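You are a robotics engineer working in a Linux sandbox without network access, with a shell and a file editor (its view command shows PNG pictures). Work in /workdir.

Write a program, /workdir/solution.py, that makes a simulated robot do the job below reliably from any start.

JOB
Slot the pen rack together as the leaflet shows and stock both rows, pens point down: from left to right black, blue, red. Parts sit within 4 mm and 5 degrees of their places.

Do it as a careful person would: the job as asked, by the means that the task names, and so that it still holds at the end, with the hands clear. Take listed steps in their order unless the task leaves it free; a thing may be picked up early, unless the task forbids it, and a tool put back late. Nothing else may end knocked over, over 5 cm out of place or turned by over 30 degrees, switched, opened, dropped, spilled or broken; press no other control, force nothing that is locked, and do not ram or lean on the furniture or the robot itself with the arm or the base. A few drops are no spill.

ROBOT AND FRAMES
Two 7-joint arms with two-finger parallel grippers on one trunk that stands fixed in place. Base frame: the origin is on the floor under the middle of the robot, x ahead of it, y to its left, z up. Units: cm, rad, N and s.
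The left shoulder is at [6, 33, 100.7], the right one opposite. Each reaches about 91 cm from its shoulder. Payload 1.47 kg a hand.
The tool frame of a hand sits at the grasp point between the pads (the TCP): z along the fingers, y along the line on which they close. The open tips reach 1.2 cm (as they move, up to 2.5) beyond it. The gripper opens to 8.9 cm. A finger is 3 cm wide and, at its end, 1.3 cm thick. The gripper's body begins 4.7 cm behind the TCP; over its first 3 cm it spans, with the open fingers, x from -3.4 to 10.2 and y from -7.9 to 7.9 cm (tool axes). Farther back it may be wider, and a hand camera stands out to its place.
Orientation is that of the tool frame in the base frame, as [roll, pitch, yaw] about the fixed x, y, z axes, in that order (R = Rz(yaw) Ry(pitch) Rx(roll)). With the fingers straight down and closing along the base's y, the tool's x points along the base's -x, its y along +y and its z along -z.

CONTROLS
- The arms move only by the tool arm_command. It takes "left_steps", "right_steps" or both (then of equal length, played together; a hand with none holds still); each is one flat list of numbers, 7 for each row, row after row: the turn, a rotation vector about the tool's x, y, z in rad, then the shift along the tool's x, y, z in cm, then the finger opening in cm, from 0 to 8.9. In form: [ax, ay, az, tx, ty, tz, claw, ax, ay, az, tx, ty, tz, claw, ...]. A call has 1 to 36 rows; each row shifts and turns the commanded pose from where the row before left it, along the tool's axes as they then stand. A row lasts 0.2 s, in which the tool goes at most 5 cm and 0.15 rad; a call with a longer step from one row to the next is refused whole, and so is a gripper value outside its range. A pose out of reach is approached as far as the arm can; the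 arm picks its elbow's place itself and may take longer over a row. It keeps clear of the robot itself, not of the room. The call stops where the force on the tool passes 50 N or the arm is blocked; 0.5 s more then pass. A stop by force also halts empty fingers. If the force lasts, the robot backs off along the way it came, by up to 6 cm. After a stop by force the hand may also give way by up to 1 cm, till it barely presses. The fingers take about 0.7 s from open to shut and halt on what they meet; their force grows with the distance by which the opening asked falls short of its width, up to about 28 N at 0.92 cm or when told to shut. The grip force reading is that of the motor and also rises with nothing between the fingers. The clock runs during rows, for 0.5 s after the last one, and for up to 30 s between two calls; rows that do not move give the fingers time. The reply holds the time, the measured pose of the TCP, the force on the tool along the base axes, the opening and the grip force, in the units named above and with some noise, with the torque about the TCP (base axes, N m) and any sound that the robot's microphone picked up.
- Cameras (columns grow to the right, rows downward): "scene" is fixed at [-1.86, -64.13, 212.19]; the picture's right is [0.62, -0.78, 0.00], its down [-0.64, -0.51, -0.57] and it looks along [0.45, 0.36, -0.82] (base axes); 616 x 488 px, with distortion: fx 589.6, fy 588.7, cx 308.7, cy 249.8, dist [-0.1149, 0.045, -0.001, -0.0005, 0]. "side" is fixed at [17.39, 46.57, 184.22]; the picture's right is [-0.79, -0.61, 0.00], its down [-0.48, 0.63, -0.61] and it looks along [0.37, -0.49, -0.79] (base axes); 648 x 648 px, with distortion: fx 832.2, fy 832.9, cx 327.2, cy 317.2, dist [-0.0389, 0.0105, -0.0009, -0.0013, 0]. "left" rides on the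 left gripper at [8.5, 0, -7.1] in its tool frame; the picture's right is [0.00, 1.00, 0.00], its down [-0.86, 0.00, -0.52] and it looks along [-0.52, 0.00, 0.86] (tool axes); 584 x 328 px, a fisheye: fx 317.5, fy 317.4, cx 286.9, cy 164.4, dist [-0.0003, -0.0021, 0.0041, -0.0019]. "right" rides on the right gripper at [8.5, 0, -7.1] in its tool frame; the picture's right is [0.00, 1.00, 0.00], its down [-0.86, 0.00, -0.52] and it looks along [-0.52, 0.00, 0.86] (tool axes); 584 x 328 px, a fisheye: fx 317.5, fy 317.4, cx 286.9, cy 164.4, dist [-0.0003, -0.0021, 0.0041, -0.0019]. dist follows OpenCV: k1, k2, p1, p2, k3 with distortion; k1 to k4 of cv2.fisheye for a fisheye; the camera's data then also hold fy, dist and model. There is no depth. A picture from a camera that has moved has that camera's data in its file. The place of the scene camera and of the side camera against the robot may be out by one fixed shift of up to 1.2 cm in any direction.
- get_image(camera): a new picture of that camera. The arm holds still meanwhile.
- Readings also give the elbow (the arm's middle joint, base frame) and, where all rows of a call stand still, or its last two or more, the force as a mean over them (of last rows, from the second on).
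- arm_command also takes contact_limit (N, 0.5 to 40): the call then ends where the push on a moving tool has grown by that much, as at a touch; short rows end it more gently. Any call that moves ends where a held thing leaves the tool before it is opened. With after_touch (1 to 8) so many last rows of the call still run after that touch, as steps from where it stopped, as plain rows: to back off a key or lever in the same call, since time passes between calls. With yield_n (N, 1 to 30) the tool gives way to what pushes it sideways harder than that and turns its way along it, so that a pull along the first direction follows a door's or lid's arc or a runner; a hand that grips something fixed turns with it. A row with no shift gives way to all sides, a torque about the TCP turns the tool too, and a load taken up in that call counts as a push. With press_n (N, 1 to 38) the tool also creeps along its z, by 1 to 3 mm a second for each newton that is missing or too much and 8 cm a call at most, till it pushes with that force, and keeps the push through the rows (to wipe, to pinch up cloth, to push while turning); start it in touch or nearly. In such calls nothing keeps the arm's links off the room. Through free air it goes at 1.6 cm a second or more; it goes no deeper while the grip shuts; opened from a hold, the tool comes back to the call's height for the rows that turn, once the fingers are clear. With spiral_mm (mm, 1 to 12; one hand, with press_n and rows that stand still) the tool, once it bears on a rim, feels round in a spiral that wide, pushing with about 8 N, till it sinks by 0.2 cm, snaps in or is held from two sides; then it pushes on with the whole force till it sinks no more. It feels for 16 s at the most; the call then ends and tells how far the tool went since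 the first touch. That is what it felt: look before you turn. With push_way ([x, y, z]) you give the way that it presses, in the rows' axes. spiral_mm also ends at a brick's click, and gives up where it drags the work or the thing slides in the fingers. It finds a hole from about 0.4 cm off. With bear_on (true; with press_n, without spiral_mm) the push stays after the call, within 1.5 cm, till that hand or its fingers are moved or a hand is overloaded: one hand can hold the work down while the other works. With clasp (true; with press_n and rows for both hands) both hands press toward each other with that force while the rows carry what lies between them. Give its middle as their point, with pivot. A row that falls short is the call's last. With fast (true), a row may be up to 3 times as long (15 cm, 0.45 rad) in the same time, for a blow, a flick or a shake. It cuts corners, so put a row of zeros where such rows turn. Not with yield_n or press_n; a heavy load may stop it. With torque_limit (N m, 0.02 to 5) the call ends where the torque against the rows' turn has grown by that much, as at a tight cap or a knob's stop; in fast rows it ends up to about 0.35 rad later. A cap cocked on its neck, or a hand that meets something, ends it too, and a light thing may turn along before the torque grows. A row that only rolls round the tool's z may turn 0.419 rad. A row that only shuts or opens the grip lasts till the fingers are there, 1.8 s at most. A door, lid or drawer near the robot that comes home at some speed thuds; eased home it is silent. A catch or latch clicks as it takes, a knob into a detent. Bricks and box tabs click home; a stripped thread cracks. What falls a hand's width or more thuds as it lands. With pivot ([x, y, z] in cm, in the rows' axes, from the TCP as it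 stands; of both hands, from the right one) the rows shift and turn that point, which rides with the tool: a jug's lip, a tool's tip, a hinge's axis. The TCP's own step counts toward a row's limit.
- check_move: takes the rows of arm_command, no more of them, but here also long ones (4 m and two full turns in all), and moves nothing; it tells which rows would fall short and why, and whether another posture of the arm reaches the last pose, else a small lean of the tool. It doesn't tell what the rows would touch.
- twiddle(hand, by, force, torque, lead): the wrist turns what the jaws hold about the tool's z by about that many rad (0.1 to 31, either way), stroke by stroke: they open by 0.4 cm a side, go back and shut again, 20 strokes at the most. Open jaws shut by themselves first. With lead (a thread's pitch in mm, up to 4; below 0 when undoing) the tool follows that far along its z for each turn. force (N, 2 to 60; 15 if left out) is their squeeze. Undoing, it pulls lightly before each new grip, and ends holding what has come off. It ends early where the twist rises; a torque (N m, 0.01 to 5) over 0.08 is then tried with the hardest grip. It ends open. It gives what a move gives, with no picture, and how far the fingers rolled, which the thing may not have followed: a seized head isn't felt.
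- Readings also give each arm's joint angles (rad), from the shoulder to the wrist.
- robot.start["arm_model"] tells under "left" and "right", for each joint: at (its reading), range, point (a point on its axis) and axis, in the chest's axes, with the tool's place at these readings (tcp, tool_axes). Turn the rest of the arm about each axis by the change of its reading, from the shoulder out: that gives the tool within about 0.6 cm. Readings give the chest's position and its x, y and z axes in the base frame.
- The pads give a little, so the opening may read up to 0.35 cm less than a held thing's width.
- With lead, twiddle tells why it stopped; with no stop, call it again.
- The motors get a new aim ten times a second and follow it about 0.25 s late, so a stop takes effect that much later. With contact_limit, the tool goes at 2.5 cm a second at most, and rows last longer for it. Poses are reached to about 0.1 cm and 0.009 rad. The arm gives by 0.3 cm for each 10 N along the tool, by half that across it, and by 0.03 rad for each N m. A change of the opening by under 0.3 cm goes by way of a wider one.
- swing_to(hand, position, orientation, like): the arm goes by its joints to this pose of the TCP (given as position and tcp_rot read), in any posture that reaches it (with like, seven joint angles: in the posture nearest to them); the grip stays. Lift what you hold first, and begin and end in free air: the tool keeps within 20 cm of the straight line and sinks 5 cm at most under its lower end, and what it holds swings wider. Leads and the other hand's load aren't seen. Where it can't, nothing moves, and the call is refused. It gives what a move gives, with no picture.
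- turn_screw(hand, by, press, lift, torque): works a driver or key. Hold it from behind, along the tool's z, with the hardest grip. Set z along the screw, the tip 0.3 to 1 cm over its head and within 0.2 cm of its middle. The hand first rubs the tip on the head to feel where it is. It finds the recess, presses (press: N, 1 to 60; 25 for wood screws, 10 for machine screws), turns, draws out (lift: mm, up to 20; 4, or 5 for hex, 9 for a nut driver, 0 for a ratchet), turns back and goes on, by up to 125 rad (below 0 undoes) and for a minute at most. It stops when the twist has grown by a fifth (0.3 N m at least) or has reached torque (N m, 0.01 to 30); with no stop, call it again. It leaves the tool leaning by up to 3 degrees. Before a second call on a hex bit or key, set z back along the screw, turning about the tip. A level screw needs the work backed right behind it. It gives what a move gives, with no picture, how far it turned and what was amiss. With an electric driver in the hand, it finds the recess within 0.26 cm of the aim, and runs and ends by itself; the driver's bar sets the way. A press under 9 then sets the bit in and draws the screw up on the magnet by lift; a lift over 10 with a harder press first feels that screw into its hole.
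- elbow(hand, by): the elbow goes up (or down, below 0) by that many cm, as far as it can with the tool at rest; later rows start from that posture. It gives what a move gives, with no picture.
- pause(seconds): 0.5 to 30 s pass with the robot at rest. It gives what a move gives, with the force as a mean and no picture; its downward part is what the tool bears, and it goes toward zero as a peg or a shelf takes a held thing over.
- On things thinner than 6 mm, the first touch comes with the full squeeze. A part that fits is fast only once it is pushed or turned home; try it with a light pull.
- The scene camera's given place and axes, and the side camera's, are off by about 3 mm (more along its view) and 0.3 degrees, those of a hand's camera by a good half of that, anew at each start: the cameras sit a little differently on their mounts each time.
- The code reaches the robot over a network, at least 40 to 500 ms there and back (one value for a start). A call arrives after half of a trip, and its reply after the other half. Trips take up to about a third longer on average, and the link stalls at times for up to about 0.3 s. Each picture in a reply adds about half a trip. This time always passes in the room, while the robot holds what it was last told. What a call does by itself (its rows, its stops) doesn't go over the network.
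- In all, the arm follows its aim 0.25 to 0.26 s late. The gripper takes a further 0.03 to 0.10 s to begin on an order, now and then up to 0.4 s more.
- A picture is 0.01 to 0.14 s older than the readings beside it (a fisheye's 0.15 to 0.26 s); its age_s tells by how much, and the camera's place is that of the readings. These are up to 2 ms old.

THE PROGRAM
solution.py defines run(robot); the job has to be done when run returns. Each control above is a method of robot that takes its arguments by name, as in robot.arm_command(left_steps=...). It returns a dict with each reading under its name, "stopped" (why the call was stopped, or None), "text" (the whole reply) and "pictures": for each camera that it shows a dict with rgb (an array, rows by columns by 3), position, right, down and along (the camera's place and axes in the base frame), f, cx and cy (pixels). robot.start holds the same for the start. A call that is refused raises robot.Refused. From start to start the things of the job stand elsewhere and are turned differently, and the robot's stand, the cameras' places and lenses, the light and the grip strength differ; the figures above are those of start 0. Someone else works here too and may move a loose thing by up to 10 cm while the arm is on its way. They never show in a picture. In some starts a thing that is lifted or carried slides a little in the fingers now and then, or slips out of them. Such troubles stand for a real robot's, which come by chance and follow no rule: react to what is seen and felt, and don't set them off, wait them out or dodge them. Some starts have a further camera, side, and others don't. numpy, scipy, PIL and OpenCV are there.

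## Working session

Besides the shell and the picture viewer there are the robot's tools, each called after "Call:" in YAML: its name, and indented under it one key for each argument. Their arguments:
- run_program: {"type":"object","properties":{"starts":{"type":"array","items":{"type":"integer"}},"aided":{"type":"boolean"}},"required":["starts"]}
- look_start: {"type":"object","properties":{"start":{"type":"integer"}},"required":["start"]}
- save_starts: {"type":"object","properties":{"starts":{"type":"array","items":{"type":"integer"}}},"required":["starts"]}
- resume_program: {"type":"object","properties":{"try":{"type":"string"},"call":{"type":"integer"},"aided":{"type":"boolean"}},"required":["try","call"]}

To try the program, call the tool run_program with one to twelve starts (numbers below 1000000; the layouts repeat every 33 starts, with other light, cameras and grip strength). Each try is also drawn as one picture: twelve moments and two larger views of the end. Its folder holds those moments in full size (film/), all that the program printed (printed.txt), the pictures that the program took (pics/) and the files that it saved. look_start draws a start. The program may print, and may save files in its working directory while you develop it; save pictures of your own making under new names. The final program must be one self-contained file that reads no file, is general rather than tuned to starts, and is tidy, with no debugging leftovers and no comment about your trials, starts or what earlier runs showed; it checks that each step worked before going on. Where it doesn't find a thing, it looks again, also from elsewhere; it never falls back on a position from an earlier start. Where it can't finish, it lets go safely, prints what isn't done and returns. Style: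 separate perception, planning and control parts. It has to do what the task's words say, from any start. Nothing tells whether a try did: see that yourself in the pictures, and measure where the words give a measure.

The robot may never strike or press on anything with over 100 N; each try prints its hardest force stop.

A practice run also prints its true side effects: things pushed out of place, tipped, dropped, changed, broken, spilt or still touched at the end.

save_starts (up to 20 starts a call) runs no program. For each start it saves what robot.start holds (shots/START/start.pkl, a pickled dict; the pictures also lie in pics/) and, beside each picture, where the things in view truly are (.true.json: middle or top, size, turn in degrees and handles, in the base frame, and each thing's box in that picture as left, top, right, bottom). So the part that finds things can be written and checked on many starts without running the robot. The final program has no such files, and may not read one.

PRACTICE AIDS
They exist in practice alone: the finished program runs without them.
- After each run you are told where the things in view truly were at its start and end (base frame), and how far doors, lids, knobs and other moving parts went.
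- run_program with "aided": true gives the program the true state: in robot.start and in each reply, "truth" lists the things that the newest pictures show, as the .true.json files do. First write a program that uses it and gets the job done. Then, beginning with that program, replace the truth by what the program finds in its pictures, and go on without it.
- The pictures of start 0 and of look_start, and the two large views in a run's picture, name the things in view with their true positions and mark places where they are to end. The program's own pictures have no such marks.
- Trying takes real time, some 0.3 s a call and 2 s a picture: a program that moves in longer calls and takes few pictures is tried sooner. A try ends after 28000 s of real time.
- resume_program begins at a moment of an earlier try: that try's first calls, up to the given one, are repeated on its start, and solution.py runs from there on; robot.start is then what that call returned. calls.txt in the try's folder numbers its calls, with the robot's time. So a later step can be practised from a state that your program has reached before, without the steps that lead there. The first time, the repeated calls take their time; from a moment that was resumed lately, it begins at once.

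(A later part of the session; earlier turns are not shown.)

```bash
cd /workdir; cat dev/dry.py dev/s1.py dev/e_drop.py dev/load.py dev/p1.py dev/audit.py dev/track.py dev/pics.py; ls runs | tail -40
```

```text
"""Offline dry run of the whole job with an ideal robot and ideal sight: dry.py [layouts]"""
_n=__name__; __name__='x'
exec(open('/workdir/dev/p1.py').read())
import traceback,copy
START=pickle.load(open('/workdir/runs/013_start1/log.pkl','rb'))[0][2]
class Fake:
    Refused=type('Refused',(Exception,),{})
    def __init__(s): s.start=START; s.T={h:toolof(START,h) for h in SH}; s.gap={h:8.9 for h in SH}; s.t=0; s.width=0; s.pics=0; s.calls=0
    def reply(s):
        o={'stopped':None,'text':''}; s.calls+=1
        for h,T in s.T.items():
            P=Posture(SH[h],T[None]); e=(3*P.frames[0,2,:3,3]-SH[h])/2
            o.update({h+'_position':T[:3,3],h+'_tcp_rot':Rotation.from_matrix(T[:3,:3]).as_euler('xyz'),h+'_finger_gap':s.gap[h],h+'_contact_force':np.zeros(3),h+'_joint angles':np.zeros(7),h+'_elbow':e})
        return o
    def arm_command(s,**k):
        for h in SH:
            for r in np.reshape(k.get(h+'_steps',[]),(-1,7)):
                assert np.linalg.norm(r[:3])<=.15 and np.linalg.norm(r[3:6])<=5
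                s.T[h]=s.T[h]@pose(turn(r[:3]),r[3:6]); s.gap[h]=r[6] or s.width; s.t+=max(.2,np.linalg.norm(r[3:6])/2.5*('contact_limit' in k))
        s.t+=.8; return s.reply()
    def swing_to(s,hand,position,orientation,like): s.T[hand]=pose(Rotation.from_euler('xyz',orientation).as_matrix(),position); s.t+=3; return s.reply()
    def check_move(s,**k): return {'text':''}
    def pause(s,**k): return s.reply()
    def get_image(s,camera):
        C=s.T[camera]@CAMERA; s.pics+=1
        return {'pictures':{camera:dict(START['pictures'][camera],position=C[:3,3],right=C[:3,0],down=C[:3,1],along=C[:3,2])}}
LOG=[]
def note(*a):
    if a[0]=='pick': LOG.append(f'{a[1][:2]}:{a[2][0]}{a[3]:.1f}')
    if a[0]=='TROUBLE': LOG.append('TROUBLE '+' '.join(f.name for f in traceback.extract_tb(a[1].__traceback__)[2:]))
    if a[0]=='laid': LOG.append(str(a[1][[0,1,5]].round()))
    if globals().get('DEBUG'): print(*a)
def dry(n):
    R=Fake(); J=Job(R); S=J.scene=scene_of(n); LOG.clear(); t=time.process_time()
    for h in J.hands: h.camera_offset=0
    S.measure=lambda *a,**k:True; S.measure_rack=lambda *a:None; S.survey=S.take_stock=lambda *a,**k:None; J.calibrated=True; S.furniture=furniture(*S.base.frame[:2,3]); globals()['pen_colour']=lambda *a:None; globals()['MOST_TROUBLES']=1
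    rest=S.loose(PLATE)[0].frame.copy(); rest[:3,3]=np.mean([p.frame[:3,3] for p in S.loose(PLATE)],0); rest[2,3]=74
    def maps(views,colour,height,others):
        g=plan_grid(74.2); F=np.array([shift(*p) for p in g.reshape(-1,3)])
        ok=Boxes.joined([others,Boxes([rest],[(5.6,5.7,1)])]).gaps(F,np.zeros(3),1.0).reshape(g.shape[:2])>.5
        return None,ok&(g[...,0]>S.base.frame[0,3]-13.5)&(g[...,1]>S.base.frame[1,3]-43)&(g[...,1]<58)
    globals()['plan_maps']=maps
    pk=J.pick
    def pick(tr,e): R.width=tr.grasp.width; pk(tr,e)
    J.pick=pick; r='ok'
    try: J.work()
    except Exception as e: r=repr(e)+' '+' '.join(f.name for f in traceback.extract_tb(e.__traceback__)[2:])
    if globals().get('DEBUG') and r!='ok': traceback.print_exc()
    return f'{n:2d} {r} sim {R.t:.0f} cpu {time.process_time()-t:.0f} pics {R.pics} calls {R.calls} '+' '.join(LOG)
if _n=='__main__':
    import multiprocessing as mp; dry.__module__='__main__'; N=[int(a) for a in sys.argv[1:]] or range(33); DEBUG=False
    with mp.get_context('fork').Pool(2) as P:
        for s in P.imap(dry,N): print(s,flush=True)
"""s1.py START..: stray search on run 022"""
exec(open('/workdir/dev/load.py').read())
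SHP={v:k for k,v in NAMES.items()}
def load(s,run='022'):
    views,cams,l=logviews(f'{run}_start{s}'); T,E=pickle.load(open(f'/workdir/runs/{run}_start{s}/scene.pkl','rb'))
    cams['left'].error,cams['right'].error=E; S=Scene()
    for nm,F,col,car,pl in T:
        t=S.add(SHP[nm],F,car and S.stands[SHP[car]],pl); t.colour=col
        if SHP[nm] in(BASE,HOLDER,PEN_BLOCK): S.stands[SHP[nm]]=t
    p=[i for i,(n,k,o) in enumerate(l) if n=='pause'][-1]
    return S,[v for v in views if v.call>p]
def draw(fit,views):
    ims=[]
    for i in np.argsort(-fit.counts)[:3]:
        im=drawfit([fit],i,2); k=230/max(im.shape[:2]); ims.append(cv2.resize(im,None,fx=k,fy=k,interpolation=cv2.INTER_AREA))
    return ims
def one(s):
    S,views=load(s); views=views[:NV]; out=''; ims=[]
    for th in S.things:
        if th.carrier: S.measure(th,views)
    table=table_map(views[:4],S.boxes())
    for shape,col in [(SIDE,None),(PLATE,None),(HEADER,None)]+[(PEN,c) for c in COLOURS]:
        if S.missing(shape,col):
            t=time.process_time(); fit=find_stray(shape,col,views,S.things,table)
            if fit is None: out+=f'{s} {NAMES[shape]} {col} none\n'; continue
            c=apply(fit.frame,{SIDE:(0,0,6.2),PLATE:(0,0,0),HEADER:(0,0,6.25),PEN:(0,0,7.1)}[shape])
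            tr=min((x for v in views for x in v.truth if NAMES[shape] in x['name'] and 'pen r' not in x['name'] and 'block' not in x['name']),key=lambda x:np.linalg.norm(x['centre']-c))
            out+=f'{s} {NAMES[shape]} {col} {c} slant {slant(fit.frame[:3,2]):.0f} true {tr["centre"]} {tr.get("tilt")} sup {fit.support:.2f} n {fit.counts.sum()} cpu {time.process_time()-t:.0f}\n'
            ims+=draw(fit,views)
            if fit.support>.5: S.add(shape,fit.frame).colour=col
    return out,ims
NV=12
if __name__=='__main__':
    import multiprocessing as mp
    a=sys.argv[1:]
    if a and a[0][0]=='v': NV=int(a.pop(0)[1:])
    if a and a[0]=='d': DEBUG=a.pop(0)
    ims=[]
    with mp.get_context('fork').Pool(2) as P:
        for o,i in P.imap(one,[int(x) for x in a] or [1,2,5,8,12,13,18,19,23,28]): print(o,end='',flush=True); ims+=i
    sheet(ims,'/workdir/v/a.png')

def main_run(robot):
    import random
    J=Job(robot); S=J.scene; rnd=random.Random(int(abs(robot.start['left_position'][0])*1000+abs(robot.start['right_position'][1])*77777))
    J.wake(); J.survey(); known=[]
    def drop(seat):
        parts=S.loose(seat.shape,seat.colour); home=S.base.frame@seat.frame
        tr=J.best_transfer(parts,[home],seat.hover); hand=tr.hand; J.pick(tr,seat)
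        goal=best_goal(hand,[home],[0.],seat.hover,S.obstacles(hand.load))
        P=hand.through(J.route(hand,J.above(hand,hand.tool_for(moved(goal,seat.hover*Z)))),2.5)
        k=rnd.randrange(1,len(P)); w=hand.load.grasp.width; part=hand.let_go(); S.things.remove(part)
        hand.send(P[:k]); hand.opening=w+1.2; hand.send([P[k],P[k],P[k],P[k]])
        note('DROP',part.name,part.colour,k,len(P),rpy(hand.tool))
        hand.go(J.above(hand,hand.aim,8)); J.park(hand)
    flat=rnd.choice([SEATS[0],SEATS[1],SEATS[0],SEATS[2],SEATS[3],SEATS[4]])
    for seat in (rnd.choice(SEATS[5:]),flat):
        try: drop(seat)
        except Trouble as e: note('TROUBLE',e)
    robot.pause(seconds=2)
    note('LOOK'); views=J.overview()
    for st in (HOLDER,PEN_BLOCK):
        hand=J.nearest_hand(S.stands[st]); J.park(hand.other); views+=J.inspect(hand,S.carried_by(S.stands[st]),2,views,lowest=95)
    for hand in J.hands:
        J.park(hand.other); views+=J.inspect(hand,[S.base],2,views,lowest=95)
    pickle.dump(([(t.name,t.frame,t.colour,t.carrier and t.carrier.name,t.place) for t in S.things],[h.camera.error for h in J.hands]),open('scene.pkl','wb'))
import pickle,json,glob,sys,time
for f in sorted(glob.glob('/workdir/src/*.py')): exec(compile(open(f).read(),f,'exec'))
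def note(*a):
    if globals().get('DEBUG'): print(*a)
def rpy(F): return np.r_[F[:3,3],Rotation.from_matrix(F[:3,:3]).as_euler('xyz',degrees=True)]
def tw(F): t=as_twist(F); return np.r_[t[:3],np.degrees(t[3:])]
np.set_printoptions(precision=2,suppress=True,linewidth=170)
SH={'left':np.array([6,33,100.7]),'right':np.array([6,-33,100.7])}
def toolof(o,h): return pose(Rotation.from_euler('xyz',o[h+'_tcp_rot']).as_matrix(),o[h+'_position'])
def layout(n):
    T={}
    for f in glob.glob(f'/workdir/shots/{n}/pics/*.true.json'):
        for t in json.load(open(f))['things']:
            if 'yaw' in t: T[(t['name'],tuple(t['centre']))]=t
    g=lambda nm:sorted([t for t in T.values() if t['name']==nm],key=lambda t:t['centre'][0])
    F=lambda t,z,a:shift(t['centre'][0],t['centre'][1],z)@spin(Z,t['yaw']+a)
    L=dict(plates=[F(t,75.45,90) for t in g('hole plate')],header=F(g('header panel')[0],74.6,90),sides=[F(t,74.6,90) for t in g('side panel')],pens=[F(t,74.6,0) for t in g('click pen')])
    L['base']=[F(t,74,90) for t in g('pen rack base')]; L['block']=[F(t,74,90) for t in g('pen block')]
    return L,T
def xya(F): return np.r_[F[:3,3],heading(F[:3,0])]
def logviews(run):
    l=pickle.load(open(f'/workdir/runs/{run}/log.pkl','rb')); out=[];last=l[0][2]; st=last
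    cams={c:Camera(p) for c,p in st['pictures'].items()}
    off={h:(toolof(st,h)@CAMERA)[:3,3]-st['pictures'][h]['position'] for h in SH}
    for i,(n,k,o) in enumerate(l):
        if 'time' in o: last=o
        if n=='get_image':
            for c,p in o['pictures'].items():
                v=View(cams[c],moved(camera_pose(p),off.get(c,0)),Boxes.joined(Body(SH[h],last[h+'_finger_gap']).boxes(toolof(last,h),np.array(last[h+'_elbow'])) for h in SH),p['rgb']); v.name=c; v.read=last; v.truth=o.get('truth'); v.call=i; out.append(v)
    return out,cams,l
def drawfit(fits,vi=0,scale=3,crop=True):
    v=fits[0].outlines[vi].view
    im=cv2.resize(np.clip(v.image[...,::-1],0,255).astype(np.uint8),None,fx=scale,fy=scale,interpolation=cv2.INTER_CUBIC); U=[]
    for f in fits:
        o=f.outlines[vi]; u=v.project(apply(f.frame,o.points)); U.append(u)
        for a,ok,m in zip(u,o.found,f.misses[vi]):
            cv2.circle(im,tuple(((a+.5)*scale-.5).round().astype(int)),1,(0,255,0) if ok and abs(m)<.9 else (0,0,255),-1)
    U=np.vstack(U)
    if crop and len(U):
        a=np.maximum((U.min(0)-12)*scale,0).astype(int); b=((U.max(0)+12)*scale).astype(int); im=im[a[1]:b[1],a[0]:b[0]]
    return im
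def sheet(ims,path,width=1900):
    x=y=h=0; pos=[]
    for im in ims:
        if x+im.shape[1]>width and x: x=0;y+=h;h=0
        pos.append((x,y)); x+=im.shape[1]+4; h=max(h,im.shape[0]+4)
    out=np.zeros((y+h,max(p[0]+im.shape[1] for p,im in zip(pos,ims)),3),np.uint8)
    for (x,y),im in zip(pos,ims): out[y:y+im.shape[0],x:x+im.shape[1]]=im
    cv2.imwrite(path,out)
def flatten(v,F,x0,x1,z0,z1,y,res=0.02,ax='xz'):
    a,b=np.meshgrid(np.arange(x0,x1,res),np.arange(z1,z0,-res)); c=0*a+y
    P=np.stack({'xz':[a,c,b],'yz':[c,a,b],'yx':[b,a,c]}[ax],-1)
    im=np.ascontiguousarray(np.clip(v.colours(v.project(apply(F,P)))[...,::-1],0,255).astype(np.uint8))
    for x in np.arange(np.ceil(x0),x1):
        cv2.putText(im,f'{x:.0f}',(int((x-x0)/res),12),0,.4,(0,255,255))
        for z in np.arange(np.ceil(z0),z1): cv2.circle(im,(int((x-x0)/res),int((z1-z)/res)),1,(0,255,255),-1)
    for z in np.arange(np.ceil(z0),z1): cv2.putText(im,f'{z:.0f}',(0,int((z1-z)/res)),0,.4,(0,255,255))
    return im
"""Offline: ratings of all transfers in all layouts."""
exec(open('/workdir/dev/load.py').read())
B=pickle.load(open('/workdir/v/bases.pkl','rb'))
class H:
    def __init__(s,n): s.name=n; s.shoulder=SH[n]; s.side=1 if n=='left' else -1
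def scene_of(n):
    L,T=layout(n); S=Scene()
    b=L['base'][0] if L['base'] else shift(61+5*round((B[n][0][0,3]-61)/5),2+5*round((B[n][0][1,3]-2)/5),74)
    S.stands[BASE]=S.add(BASE,b)
    hd=L['header']; ho=S.stands[HOLDER]=S.add(HOLDER,hd@shift(-4.85,0,-.6))
    S.add(HEADER,ho.frame@HOLDER_SLOTS[2]@spin(Y,3),ho,HOLDER_SLOTS[2])
    for s,a in zip(HOLDER_SLOTS,(90,-90)): S.add(SIDE,ho.frame@s@spin(Z,a),ho,s@spin(Z,a))
    P=np.array([p[:3,3] for p in L['pens']]); c=P.mean(0)
    if L['block']: bl=L['block'][0]
    else: bl=min((shift(c[0],c[1],74)@spin(Z,a) for a in range(-89,90)),key=lambda F:sum(np.linalg.norm(np.array([(F@h)[:3,3] for h in BLOCK_HOLES])-p,axis=1).min() for p in P))
    bk=S.stands[PEN_BLOCK]=S.add(PEN_BLOCK,bl)
    for h,c in zip(BLOCK_HOLES,'red black blue blue red black'.split()): S.add(PEN,bl@h,bk,h).colour=c
    for p in L['plates']: S.add(PLATE,p)
    S.add(LEAFLET,B[n][1])
    return S
def one(n):
    J=Job.__new__(Job); J.hands=H('left'),H('right'); S=J.scene=scene_of(n); t=time.process_time(); out=f'{n:2d} '
    for seat in [SEATS[1],SEATS[0]]+SEATS[2:]:
        parts=[p for p in S.loose(seat.shape) if p.colour==seat.colour]; home=S.base.frame@seat.frame
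        tr=J.best_transfer(parts,[home],seat.clear+1.2); g=rpy(tr.grasp.tool); r=''
        if tr.rating>-9:
            body=Body(tr.hand.shoulder,tr.grasp.width,tr.part.shape.boxes.placed(inverse(tr.grasp.tool)))
            try: r=len(plan_route(body,moved(tr.tool,tr.rise*Z),moved(tr.goal@tr.grasp.tool,(seat.clear+1.2)*Z),Boxes.joined([FURNITURE,S.boxes(tr.part)])))
            except Trouble: r='X'
        out+=f' {tr.hand.name[0]}{tr.rating:4.1f}/{r}'+(f'({g[0]:.0f},{g[2]:.0f})' if seat.shape is SIDE else '')+(' |' if seat.name[:5] in('right','back ','heade') else '')
        tr.part.frame,tr.part.seat,tr.part.carrier=tr.goal,seat,S.base
    return out+f' cpu {time.process_time()-t:.0f}'
if __name__=='__main__':
    import multiprocessing as mp
    with mp.get_context('fork').Pool(2) as P:
        for s in P.imap(one,[int(a) for a in sys.argv[1:]] or range(33)): print(s,flush=True)
"""audit.py RUN: worst audit values"""
import glob,sys,re,numpy as np
np.set_printoptions(precision=2,suppress=True,linewidth=170)
for tag in ('AUDIT','SEATED'):
  D={}
  for d in sorted(glob.glob(f'/workdir/runs/{sys.argv[1]}*')):
    for l in open(d+'/notes.txt'):
        if tag in l:
            v=[abs(float(x)) for g in re.findall(r'\[([^\]]*)\]',l)[1:3] for x in g.split()]
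            k=next(k for k in('side','plate','header','pen') if k in l); D.setdefault(k,[]).append(v)
            if tag=='AUDIT' and('True' not in l or (k=='pen' and l.split()[3]!=l.split()[-1])): print(d[-7:],l.strip()[:150])
  for k,v in D.items(): print(tag,k,len(v),'max',np.max(v,0),'p90',np.percentile(v,90,0))
"""track.py RUN [name...]: when the true poses changed"""
import pickle,sys,numpy as np
l=pickle.load(open(f'/workdir/runs/{sys.argv[1]}/log.pkl','rb')); known={}
for i,(n,k,o) in enumerate(l):
    if n not in('start','get_image'): continue
    for t in o.get('truth') or []:
        if 'yaw' not in t or (sys.argv[2:] and not any(a in t['name'] for a in sys.argv[2:])): continue
        key=(tuple(t['centre']),t['yaw'],t['tilt']); S=known.setdefault(t['name'],set())
        if key not in S and i>12: print(i,t['name'],*key)
        S.add(key)
"""pics.py RUN CALL...: the pictures of these calls (or the next ones) on one sheet v/a.png"""
import pickle,cv2,numpy as np,sys
l=pickle.load(open(f'/workdir/runs/{sys.argv[1]}/log.pkl','rb')); ims=[]
for c in map(int,sys.argv[2:]):
    while l[c][0]!='get_image': c+=1
    im=np.ascontiguousarray(list(l[c][2]['pictures'].values())[0]['rgb'][...,::-1]); im=cv2.resize(im,(584,328)); cv2.putText(im,f'{c} {l[c][1]["camera"]}',(4,16),0,.55,(0,255,255),2); ims.append(im)
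n=3 if len(ims)>4 else 2
ims+=[0*ims[0]]*(-len(ims)%n)
cv2.imwrite('/workdir/v/a.png',np.vstack([np.hstack(ims[i:i+n]) for i in range(0,len(ims),n)]))
020_start12
020_start14
020_start15
020_start3
020_start8
020_start9
021_start1
021_start12
021_start13
021_start17
021_start18
021_start19
021_start2
021_start23
021_start26
021_start28
021_start5
021_start8
022_start1
022_start12
022_start13
022_start18
022_start19
022_start2
022_start23
022_start28
022_start5
022_start8
023_start33
023_start34
023_start35
023_start37
023_start38
023_start39
023_start40
023_start43
023_start44
023_start46
023_start49
023_start54
```

```bash
cd /workdir; grep -n "TROUBLE\|left the\|SEATED\|pick \|laid" runs/023_start37/notes.txt runs/023_start39/notes.txt runs/023_start44/notes.txt runs/023_start54/notes.txt | cut -c1-220
```

```text
runs/023_start37/notes.txt:70:[55 125s] pick hole plate left 0.32 [ -0.46   6.32   2.58 180.   -40.     0.  ] 3.9700000000000006
runs/023_start37/notes.txt:91:[76 175s] laid [67.18 54.01 74.27 -0.15  0.07 79.8 ]
runs/023_start37/notes.txt:94:[80 180s] pick hole plate right 0.8 [ -0.21   1.8    2.71 180.   -30.     0.  ] 2.14
runs/023_start37/notes.txt:116:[102 226s] laid [ 82.06 -16.    74.26  -0.11   0.18  59.89]
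runs/023_start37/notes.txt:120:[106 231s] pick side panel left 1.18 [  2.2   0.    8.8 180.   -5.    0. ] 0.5
runs/023_start37/notes.txt:255:[198 372s] TROUBLE the right side panel does not go in
runs/023_start37/notes.txt:325:[249 458s] SEATED right side panel [ 0.06 -0.02  0.01] [-0.2   0.06 -0.07]
runs/023_start37/notes.txt:326:[249 458s] pick side panel left 0.29 [  3.2   0.   11.6 180.    0.    0. ] 0.5
runs/023_start37/notes.txt:380:[291 520s] SEATED left side panel [ 0.   -0.03 -0.04] [-0.13 -0.2   0.25]
runs/023_start37/notes.txt:381:[291 520s] pick hole plate right 1.18 [ -0.08   0.     2.39 180.   -32.5    0.  ] 5.74
runs/023_start37/notes.txt:440:[334 583s] SEATED front hole plate [-0.    0.01  0.02] [ 0.08 -0.37  0.01]
runs/023_start37/notes.txt:441:[334 583s] TROUBLE no part for the back hole plate is to be seen
runs/023_start37/notes.txt:491:[363 658s] pick hole plate left 1.16 [  0.04   0.     2.37 180.   -27.5    0.  ] 5.74
runs/023_start37/notes.txt:557:[407 727s] SEATED back hole plate [ 0.07 -0.04  0.02] [-0.06  0.08 -0.21]
runs/023_start37/notes.txt:558:[407 727s] pick header left 1.11 [  0.    0.   10.3 180.  -25.  -90. ] 0.5
runs/023_start37/notes.txt:574:[423 754s] l arm_c {} [ 69.96  26.15 101.95] F [-0.8 -0.6  0.7] gap 0.02 stopped in row 7 (left hand): the held thing left the tool; the commanded pose is now the measured one
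runs/023_start37/notes.txt:575:[423 754s] TROUBLE the header has left the left hand
runs/023_start37/notes.txt:610:[445 802s] TROUBLE no part for the header is to be seen
runs/023_start39/notes.txt:71:[55 110s] pick hole plate left 0.17 [ -0.54   6.32   2.56 180.   -42.5    0.  ] 3.9700000000000006
runs/023_start39/notes.txt:87:[73 146s] l arm_c {} [ 56.24 -14.93  86.05] F [ 0.   0.4 -2.1] gap 0.0 heard: thud | stopped in row 25 (left hand): the held thing left the tool; the commanded pose is now the measured one
runs/023_start39/notes.txt:88:[73 146s] TROUBLE the hole plate has left the left hand
runs/023_start39/notes.txt:141:[105 214s] pick hole plate left 0.62 [ -0.15   6.32   2.61 180.   -30.     0.  ] 3.9700000000000006
runs/023_start39/notes.txt:163:[127 260s] laid [ 64.61  51.52  74.3    0.07  -0.08 100.21]
runs/023_start39/notes.txt:167:[131 264s] pick side panel left 1.0 [  0.4   0.    9.3 180.    0.    0. ] 0.5
runs/023_start39/notes.txt:301:[225 380s] SEATED left side panel [ 0.04 -0.07 -0.01] [-3.77  0.07 -0.03]
runs/023_start39/notes.txt:302:[225 380s] pick side panel left 0.01 [  4.2   0.   12.4 180.  -10.    0. ] 0.5
runs/023_start39/notes.txt:364:[271 449s] SEATED right side panel [ 0.05  0.06 -0.02] [2.77 0.19 0.2 ]
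runs/023_start39/notes.txt:365:[271 449s] pick hole plate left 1.06 [  0.04   0.     2.37 180.   -27.5    0.  ] 5.74
runs/023_start39/notes.txt:424:[314 512s] SEATED front hole plate [-0.07 -0.27  0.08] [-0.03  0.63 -0.21]
runs/023_start39/notes.txt:425:[314 512s] pick hole plate left 1.14 [  0.26   0.     2.35 180.   -17.5    0.  ] 5.74
runs/023_start39/notes.txt:490:[357 566s] SEATED back hole plate [-0.08 -0.03  0.04] [-0.12 -0.82  0.26]
runs/023_start39/notes.txt:491:[357 566s] pick header left 1.23 [  0.    0.    9.4 180.   15.   90. ] 0.5
runs/023_start39/notes.txt:574:[404 641s] SEATED header [ 0.02 -0.05 -0.01] [ 0.03 -0.07  0.24]
runs/023_start39/notes.txt:575:[404 641s] pick pen left 1.16 [ -0.44   0.    11.52 180.   -20.     0.  ] 1.1
runs/023_start39/notes.txt:635:[441 701s] SEATED red pen of the back row [-0.12 -0.21  0.15] [-1.93  4.18 -0.  ]
runs/023_start39/notes.txt:636:[441 701s] pick pen right 0.74 [ -0.92   0.    10.32 180.   -45.     0.  ] 1.1
runs/023_start39/notes.txt:696:[478 757s] SEATED blue pen of the back row [-0.03 -0.14 -0.19] [-0.12  0.39  0.  ]
runs/023_start39/notes.txt:697:[478 757s] pick pen right 0.98 [ -0.65   0.    10.53 180.   -30.     0.  ] 1.1
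runs/023_start39/notes.txt:751:[511 808s] TROUBLE the pen is not where it was
runs/023_start39/notes.txt:802:[543 869s] TROUBLE the pen is not where it was
runs/023_start39/notes.txt:860:[580 938s] SEATED black pen of the back row [0.13 0.21 0.08] [-0.24 -0.19 -0.  ]
runs/023_start39/notes.txt:861:[580 938s] pick pen right 1.11 [  0.11   0.    11.6  180.     5.     0.  ] 1.1
runs/023_start39/notes.txt:921:[618 1002s] SEATED blue pen of the front row [-0.02 -0.11  0.07] [-1.67  2.3  -0.  ]
runs/023_start39/notes.txt:922:[618 1002s] pick pen right 1.1 [ -0.23   0.    10.68 180.   -10.     0.  ] 1.1
runs/023_start39/notes.txt:982:[655 1060s] SEATED red pen of the front row [-0.01 -0.03  0.07] [-0.16  0.35 -0.  ]
runs/023_start39/notes.txt:983:[655 1060s] pick pen left 1.17 [ -0.34   0.    10.66 180.   -15.     0.  ] 1.1
runs/023_start39/notes.txt:1031:[687 1106s] TROUBLE the base is not where it was
runs/023_start44/notes.txt:70:[55 111s] pick side panel left 0.14 [  3.2   0.    9.3 180.   25.  180. ] 0.5
runs/023_start44/notes.txt:144:[111 182s] SEATED right side panel [0.01 0.01 0.03] [-2.05 -0.27 -0.12]
runs/023_start44/notes.txt:145:[111 182s] pick side panel left -0.02 [  4.2   0.   12.4 180.  -10.    0. ] 0.5
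runs/023_start44/notes.txt:199:[153 244s] SEATED left side panel [-0.    0.02  0.02] [ 0.28 -0.03  0.01]
runs/023_start44/notes.txt:200:[153 244s] pick hole plate right 1.07 [  0.19   0.     2.33 180.   -20.     0.  ] 5.74
runs/023_start44/notes.txt:260:[197 303s] SEATED front hole plate [0.03 0.04 0.03] [ 0.03 -0.07  0.1 ]
runs/023_start44/notes.txt:261:[197 303s] pick hole plate right 0.38 [ -0.08   6.32   2.6  180.   -27.5    0.  ] 3.9700000000000006
runs/023_start44/notes.txt:326:[240 362s] SEATED back hole plate [ 0.03 -0.02  0.02] [ 0.01  0.17 -0.29]
runs/023_start44/notes.txt:327:[240 362s] pick header left 0.58 [  0.    3.   11.3 180.  -35.  -90. ] 0.5
runs/023_start44/notes.txt:399:[283 428s] SEATED header [ 0.06 -0.1  -0.08] [-0.09 -0.14  0.01]
runs/023_start44/notes.txt:400:[283 428s] pick pen right 0.87 [ -0.44   0.    11.52 180.   -20.     0.  ] 1.1
runs/023_start44/notes.txt:460:[320 488s] SEATED black pen of the back row [ 0.04 -0.05  0.01] [-1.14 -2.32 -0.  ]
runs/023_start44/notes.txt:461:[320 488s] pick pen right 0.78 [ -0.44   0.    11.52 180.   -20.     0.  ] 1.1
runs/023_start44/notes.txt:531:[361 546s] SEATED blue pen of the back row [0.17 0.21 0.55] [-1.37  1.36 -0.  ]
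runs/023_start44/notes.txt:532:[361 546s] pick pen left 0.98 [ -0.65   0.    10.53 180.   -30.     0.  ] 1.1
runs/023_start44/notes.txt:593:[399 598s] SEATED red pen of the back row [ 0.3   0.08 -0.03] [ 0.34 -1.61  0.  ]
runs/023_start44/notes.txt:594:[399 598s] pick pen right 0.94 [ -0.44   0.    12.42 180.   -20.     0.  ] 1.1
runs/023_start44/notes.txt:665:[441 662s] SEATED blue pen of the front row [-0.12 -0.22  0.  ] [-1.6   3.62  0.  ]
runs/023_start44/notes.txt:666:[441 662s] pick pen right 1.13 [ -0.75   0.    10.46 180.   -35.     0.  ] 1.1
runs/023_start44/notes.txt:689:[458 693s] TROUBLE the pen is not where it was
runs/023_start44/notes.txt:711:[474 728s] TROUBLE the pen is not where it was
runs/023_start44/notes.txt:733:[490 763s] TROUBLE the pen is not where it was
runs/023_start44/notes.txt:773:[515 808s] TROUBLE the pen is not where it was
runs/023_start54/notes.txt:70:[55 119s] pick hole plate right 0.41 [ -0.65   0.     2.28 180.   -52.5    0.  ] 5.74
runs/023_start54/notes.txt:88:[73 160s] TROUBLE the hole plate has left the right hand
runs/023_start54/notes.txt:144:[104 236s] pick side panel left 0.79 [  2.2   0.    8.8 180.  -15.    0. ] 0.5
runs/023_start54/notes.txt:282:[198 369s] SEATED right side panel [ 0.05 -0.02  0.04] [-2.12 -0.14 -0.14]
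runs/023_start54/notes.txt:283:[198 369s] pick side panel left 0.05 [  3.2   0.   11.6 180.    0.    0. ] 0.5
runs/023_start54/notes.txt:410:[274 472s] SEATED left side panel [-0.03  0.04  0.08] [ 3.32 -0.19  0.21]
runs/023_start54/notes.txt:411:[274 472s] pick hole plate right 1.12 [ -0.08   0.     2.39 180.   -32.5    0.  ] 5.74
runs/023_start54/notes.txt:470:[317 544s] SEATED front hole plate [-0.02  0.01  0.  ] [ 0.07 -0.37 -0.19]
runs/023_start54/notes.txt:471:[317 544s] pick hole plate right 0.49 [ -0.07  -1.8    2.69 180.   -25.     0.  ] 2.14
runs/023_start54/notes.txt:536:[360 604s] SEATED back hole plate [ 0.02 -0.06  0.  ] [-0.03  0.13 -0.06]
runs/023_start54/notes.txt:537:[360 604s] pick header right 0.9 [  0.   -1.5  11.3 180.  -35.   90. ] 0.5
runs/023_start54/notes.txt:609:[403 675s] SEATED header [0.02 0.05 0.03] [ 0.36 -0.05 -0.2 ]
runs/023_start54/notes.txt:610:[403 675s] pick pen right 0.88 [ -0.23   0.    10.68 180.   -10.     0.  ] 1.1
runs/023_start54/notes.txt:673:[443 752s] SEATED black pen of the back row [-0.16 -0.03  0.  ] [-0.69 -0.07 -0.  ]
runs/023_start54/notes.txt:674:[443 752s] pick pen right 0.8 [ -0.44   0.    11.52 180.   -20.     0.  ] 1.1
runs/023_start54/notes.txt:734:[480 813s] SEATED blue pen of the back row [-0.06 -0.18  0.05] [ 0.87  2.57 -0.  ]
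runs/023_start54/notes.txt:735:[480 813s] pick pen right 0.79 [ -0.55   0.    10.58 180.   -25.     0.  ] 1.1
runs/023_start54/notes.txt:795:[517 874s] SEATED red pen of the back row [-0.38 -0.24  0.09] [-0.96  5.23  0.  ]
runs/023_start54/notes.txt:796:[517 874s] pick pen right 1.11 [  0.23   0.    10.68 180.    10.     0.  ] 1.1
runs/023_start54/notes.txt:866:[559 943s] SEATED red pen of the front row [-0.05 -0.09  0.05] [-0.52 -0.05  0.  ]
runs/023_start54/notes.txt:867:[559 943s] pick pen right 1.09 [ -0.23   0.    10.68 180.   -10.     0.  ] 1.1
runs/023_start54/notes.txt:930:[599 1014s] SEATED blue pen of the front row [-0.08  0.06 -0.02] [-2.56 -2.   -0.  ]
runs/023_start54/notes.txt:931:[599 1014s] pick pen right 1.24 [ -0.23   0.    10.68 180.   -10.     0.  ] 1.1
runs/023_start54/notes.txt:991:[636 1078s] SEATED black pen of the front row [-0.11 -0.   -0.28] [-2.84 -1.55  0.  ]
```

```bash
cd /workdir; sed -n 735,751p runs/023_start39/notes.txt | cut -c1-230; echo ...; sed -n 790,802p runs/023_start39/notes.txt | cut -c1-230; echo ...; sed -n 1005,1045p runs/023_start39/notes.txt | cut -c1-230; echo; sed -n 666,692p runs/023_start44/notes.txt | cut -c1-230
```

```text
[507 802s] measure base [66.2   7.08 74.   -0.   -0.01 -1.31] d [ 0.01 -0.01  0.    0.   -0.01 -0.01] 1034 1299 0.79
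[507 802s] measure hole plate [62.18  7.13 80.22 -0.21 -0.01 -0.91] d [-0.    0.05  0.03 -0.22  0.04  0.12] 137 160 0.83
[507 802s] measure hole plate [67.74  7.03 83.64 -0.    0.51 -1.04] d [-0.    0.06  0.06  0.09 -0.07 -0.03] 258 269 0.94
[507 802s] measure side panel [66.28 13.66 74.6   0.18 -0.05 -1.  ] d [-0.02  0.01  0.03 -0.21  0.07  0.01] 81 108 0.72
[507 802s] measure side panel [66.04  0.43 74.57  0.28 -0.06 -1.38] d [-0.   -0.01 -0.02 -0.15  0.01 -0.22] 77 94 0.78
[507 802s] measure pen [ 67.8   10.52  83.19   0.12   0.5  -16.26] d [-0.02 -0.02  0.02 -0.1   0.   -0.  ] 39 47 0.75
[507 802s] depths [0.7]
[508 806s] r arm_c {'contact_limit': 3.0} [67.46 10.57 89.14] F [-0.6 -0.6  0.7] gap 1.04 
[509 808s] r arm_c {'contact_limit': 3.0} [67.43 10.66 88.71] F [-0.4  0.   0.1] gap 1.04 stopped in row 9 (right hand): the force on the tool changed by as much as was asked; the commanded pose now lies on the row's line, as far 
[509 808s] home 3.0 [ 0.11 -0.05 -0.02  0.23  0.28  0.34] [-0.4  0.   0.1]
[511 808s] measure base [66.17  7.07 74.   -0.01 -0.01 -1.34] d [-0.03 -0.   -0.01 -0.    0.01 -0.03] 629 906 0.69
[511 808s] measure hole plate [62.18  7.08 80.22  0.09  0.09 -1.01] d [ 0.03 -0.05  0.01  0.3   0.09 -0.08] 63 82 0.72
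[511 808s] measure hole plate [67.78  7.   83.63 -0.02  0.04 -1.28] d [ 0.06 -0.02 -0.   -0.01 -0.47 -0.22] 148 169 0.85
[511 808s] measure side panel [66.28 13.64 74.57  0.23 -0.05 -1.21] d [ 0.02 -0.02 -0.03  0.05 -0.01 -0.18] 68 93 0.69
[511 808s] measure side panel [66.04  0.42 74.59  0.35 -0.04 -1.02] d [ 0.03 -0.01  0.03  0.07  0.02  0.39] 53 71 0.7
[511 808s] measure pen [ 68.22  10.5   78.38   0.23  -0.75 -15.97] d [ 0.21  0.   -0.01  0.   -1.02  0.  ] 2 2 0.29
[511 808s] TROUBLE the pen is not where it was
...
[539 863s] measure side panel [66.06  0.41 74.58  0.03 -0.11 -1.41] d [ 0.01  0.01 -0.01  0.1  -0.05 -0.04] 64 76 0.79
[539 863s] measure pen [ 67.86  10.51  83.34  -0.02  -0.22 -16.57] d [-0.02 -0.08 -0.06 -0.13 -0.05 -0.  ] 36 45 0.72
[539 863s] depths [0.56]
[540 867s] r arm_c {'contact_limit': 3.0} [67.52 10.61 89.12] F [-1.4  0.7  0.4] gap 1.04 
[541 869s] r arm_c {'contact_limit': 3.0} [67.45 10.6  88.73] F [ 0.  -0.8  1.4] gap 1.04 stopped in row 8 (right hand): the force on the tool changed by as much as was asked; the commanded pose now lies on the row's line, as far 
[541 869s] home 3.0 [ 0.17 -0.07 -0.04 -0.04 -0.21 -0.31] [ 0.  -0.8  1.4]
[543 869s] measure base [66.16  7.01 74.    0.   -0.   -1.36] d [-0.03 -0.01 -0.01 -0.01  0.01 -0.11] 579 818 0.7
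[543 869s] measure hole plate [62.17  7.12 80.24  0.11  0.11 -1.12] d [-0.   -0.02 -0.02  0.11 -0.18 -0.08] 61 78 0.73
[543 869s] measure hole plate [67.84  7.01 83.66  0.25 -0.29 -1.29] d [ 0.09  0.03  0.05 -0.01  0.09  0.12] 89 112 0.76
[543 869s] measure side panel [66.29 13.58 74.61 -0.13 -0.15 -1.16] d [-0.01 -0.03  0.   -0.16 -0.01 -0.01] 41 74 0.52
[543 869s] measure side panel [66.05  0.4  74.56 -0.05 -0.11 -1.51] d [ 0.04  0.   -0.01 -0.07 -0.01  0.  ] 55 71 0.72
[543 869s] measure pen [ 68.36  10.38  78.38  -0.03  -2.23 -16.57] d [ 0.31 -0.    0.01 -0.01 -2.02 -0.  ] 8 13 0.44
[543 869s] TROUBLE the pen is not where it was
...
[674 1094s] measure side panel [66.3  13.58 74.59 -0.05  0.11 -1.33] d [ 0.03  0.02  0.01 -0.06  0.16 -0.04] 28 33 0.74
[674 1094s] measure side panel [66.06  0.37 74.56 -0.2   0.03 -1.22] d [-0.07  0.03 -0.02 -0.2  -0.09 -0.23] 34 42 0.72
[674 1094s] measure pen [ 62.42  10.57  84.15   0.04   0.75 -46.34] d [ 0.13 -0.06 -0.12 -0.22  0.51  0.  ] 59 79 0.7
[677 1097s] measure base [66.16  6.96 74.    0.02  0.01 -1.05] d [ 0.   -0.01  0.   -0.01  0.01 -0.08] 643 1017 0.63
[677 1097s] measure hole plate [62.2   7.04 80.24  0.2  -0.4  -1.15] d [-0.   -0.02  0.03  0.07 -0.    0.13] 146 161 0.88
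[677 1097s] measure hole plate [67.87  7.01 83.61  0.04  0.08 -1.16] d [ 0.01 -0.01  0.03 -0.13 -0.32  0.08] 132 149 0.86
[677 1097s] measure side panel [66.31 13.56 74.6  -0.06  0.09 -1.21] d [-0.01 -0.01 -0.   -0.01 -0.02  0.2 ] 22 29 0.65
[677 1097s] measure side panel [66.06  0.38 74.59 -0.08 -0.   -1.32] d [ 0.01  0.01  0.03  0.13 -0.04 -0.02] 26 41 0.57
[677 1097s] measure pen [ 62.24  10.3   81.84   0.25   0.91 -46.01] d [ 0.14 -0.04  0.12  0.27  0.9   0.  ] 49 82 0.56
[677 1097s] depths [-1.34]
[678 1099s] trim [-0.06 -0.05  0.04] [0.12 0.17 0.02]
[679 1100s] trim [-0.03 -0.06  0.04] [-0.09 -0.19 -0.06]
[680 1101s] trim [ 0.03 -0.08 -0.03] [-0.09 -0.19 -0.06]
[681 1103s] l arm_c {'contact_limit': 2.0} [61.85 11.33 90.59] F [0.3 0.2 0.4] gap 1.03 
[681 1103s] peck 0 0 [ 0.12 -0.01 -0.59] [0.3 0.2 0.4]
[683 1103s] measure base [66.21  6.94 74.    0.02  0.02 -1.37] d [ 0.04 -0.03  0.   -0.    0.01 -0.31] 600 955 0.62
[683 1103s] measure hole plate [62.21  7.04 80.25  0.14 -0.44 -1.13] d [-0.03  0.    0.01 -0.06 -0.05  0.34] 133 146 0.88
[683 1103s] measure hole plate [67.89  6.99 83.64  0.07  0.08 -1.2 ] d [-0.02  0.02  0.03  0.03 -0.    0.27] 126 144 0.85
[683 1103s] measure side panel [66.37 13.53 74.6  -0.27  0.06 -1.48] d [-0.02 -0.   -0.   -0.21 -0.04  0.05] 18 27 0.56
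[683 1103s] measure side panel [66.08  0.34 74.6  -0.27  0.06 -1.51] d [ 0.01 -0.01  0.   -0.2   0.05  0.12] 30 37 0.71
[683 1103s] measure pen [ 62.29  10.91  79.75   0.24  -1.47 -46.12] d [-0.28  0.12 -0.15  0.16 -1.29  0.  ] 49 65 0.7
[683 1103s] depths [0.76]
[684 1105s] l arm_c {'contact_limit': 3.0} [61.86 11.3  89.93] F [-0.6 -0.2  0.7] gap 1.03 stopped in row 4 (left hand): the force on the tool changed by as much as was asked; the commanded pose now lies on the row's line, as far 
[685 1106s] l arm_c {'contact_limit': 3.0} [61.95 11.32 89.92] F [ 0.3 -2.   0. ] gap 1.03 stopped in row 4 (left hand): the force on the tool changed by as much as was asked; the commanded pose now lies on the row's line, as far 
[685 1106s] home 3.0 [-0.25  0.25  4.08  0.41 -1.09  0.35] [ 0.3 -2.   0. ]
[687 1106s] measure base [66.19  6.94 74.    0.01  0.02 -1.14] d [-0.02  0.01 -0.   -0.01 -0.    0.23] 402 908 0.44
[687 1106s] TROUBLE the base is not where it was
[687 1106s] no route with sag 1.8
[687 1106s] no route with sag 0.9
[687 1106s] no route with sag 0
[689 1113s] trim [-0.23 -0.13  0.  ] [-0.21  0.    0.  ]
[689 1113s] r travel 1 [ 40.77 -42.13 111.   179.79   0.     0.  ] q [-0.05 -0.4  -0.15  2.02 -0.06  1.52 -0.19]
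[689 1113s] no route with sag 1.8
[689 1113s] no route with sag 0.9
[689 1113s] no route with sag 0
Traceback (most recent call last):
  File "solution.py", line 1681, in park
    self.travel(hand, home)
    ~~~~~~~~~~~^^^^^^^^^^^^
  File "solution.py", line 1663, in travel
    route = self.route(hand, goal)

[441 662s] pick pen right 1.13 [ -0.75   0.    10.46 180.   -35.     0.  ] 1.1
[443 669s] trim [-0.13 -0.12  0.06] [-0.09 -0.    0.4 ]
[443 669s] l travel 1 [ 40.87  41.88 111.06 179.91   0.     0.4 ] q [-0.2  -0.39 -0.04  2.01 -0.01  1.52 -0.23]
[445 672s] trim [-0.07  0.05  0.06] [0.25 0.44 0.02]
[445 672s] r travel 2 [ 66.67 -27.44  91.86 170.4  -23.78  15.58] q [ 0.02  0.27  0.09  2.01 -0.28  0.44  0.09]
[446 672s] measure pen block [ 68.72 -25.59  73.99  -0.    -0.01  11.06] d [ 0.01 -0.01  0.   -0.01 -0.01 -0.2 ] 141 168 0.82
[446 672s] measure pen [ 71.89 -29.27  74.61  -0.18   0.12  11.06] d [-0.11  0.   -0.01 -0.13  0.14  0.  ] 61 80 0.72
[449 676s] trim [ 0.02 -0.1  -0.1 ] [-0.09 -0.23 -0.  ]
[449 676s] r travel 2 [ 71.87 -30.07  90.97 179.79 -34.72  86.17] q [-0.52  0.83  0.6   1.24  0.19  1.18 -1.66]
[450 676s] measure pen block [ 68.7  -25.57  73.99  -0.    -0.01  11.19] d [-0.01  0.02 -0.    0.   -0.    0.14] 262 313 0.82
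[450 676s] measure pen [ 71.88 -29.25  74.61  -0.1    0.17  11.19] d [-0.01 -0.    0.    0.08  0.05  0.  ] 86 118 0.7
[451 678s] trim [-0.04 -0.02  0.01] [-0.15 -0.29 -0.14]
[452 681s] r arm_c {'contact_limit': 3.0} [ 71.8  -29.91  84.97] F [-0.3  0.8 -0.4] gap 2.11 
[452 681s] at [-0.02 -0.06  0.12  0.26  0.04  0.27]
[453 682s] gripped 1.03 [1.4 0.6 0. ] [-0.01 -0.03  0.12  0.34  0.04 -0.01]
[456 693s] trim [-0.12 -0.   -0.03] [0.08 0.22 0.23]
[456 693s] r travel 3 [ 61.7   -3.36  94.62 179.68 -35.12 -73.91] q [ 0.66  0.83  0.07  0.96 -0.6   1.64  2.06]
[458 693s] measure base [66.   -7.59 73.99  0.04  0.    0.79] d [ 0.01  0.02 -0.03  0.27 -0.01  0.11] 424 639 0.66
[458 693s] measure hole plate [61.99 -7.72 80.18  0.04 -0.2   1.05] d [-0.02 -0.01 -0.03 -0.25  0.07  0.45] 73 87 0.79
[458 693s] measure hole plate [67.66 -7.68 83.63  0.08 -0.    0.43] d [-0.01  0.01  0.02 -0.27 -0.1  -0.09] 87 93 0.89
[458 693s] measure side panel [65.93 -0.98 74.6   0.54  0.06  0.82] d [-0.03 -0.01  0.01 -0.04 -0.05 -0.02] 20 27 0.62
[458 693s] measure side panel [ 66.12 -14.18  74.59   0.4    0.17   0.92] d [-0.01  0.01  0.02 -0.1   0.05  0.17] 40 52 0.7
[458 693s] measure pen [ 62.27  -4.85  84.52   0.48  -6.59 -74.11] d [ 0.89  0.19  0.26  0.74 -6.51  0.  ] 10 18 0.43
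[458 693s] TROUBLE the pen is not where it was
[461 698s] trim [ 0.02  0.03 -0.14] [-0.13  0.05 -0.02]
[461 698s] l travel 1 [ 65.79  32.36 110.23 179.79 -48.01 -24.87] q [ 0.08 -0.06 -0.14  2.03  0.76  0.53 -1.04]
[464 703s] trim [-0.11  0.14  0.04] [-0.02  0.08 -0.01]
```

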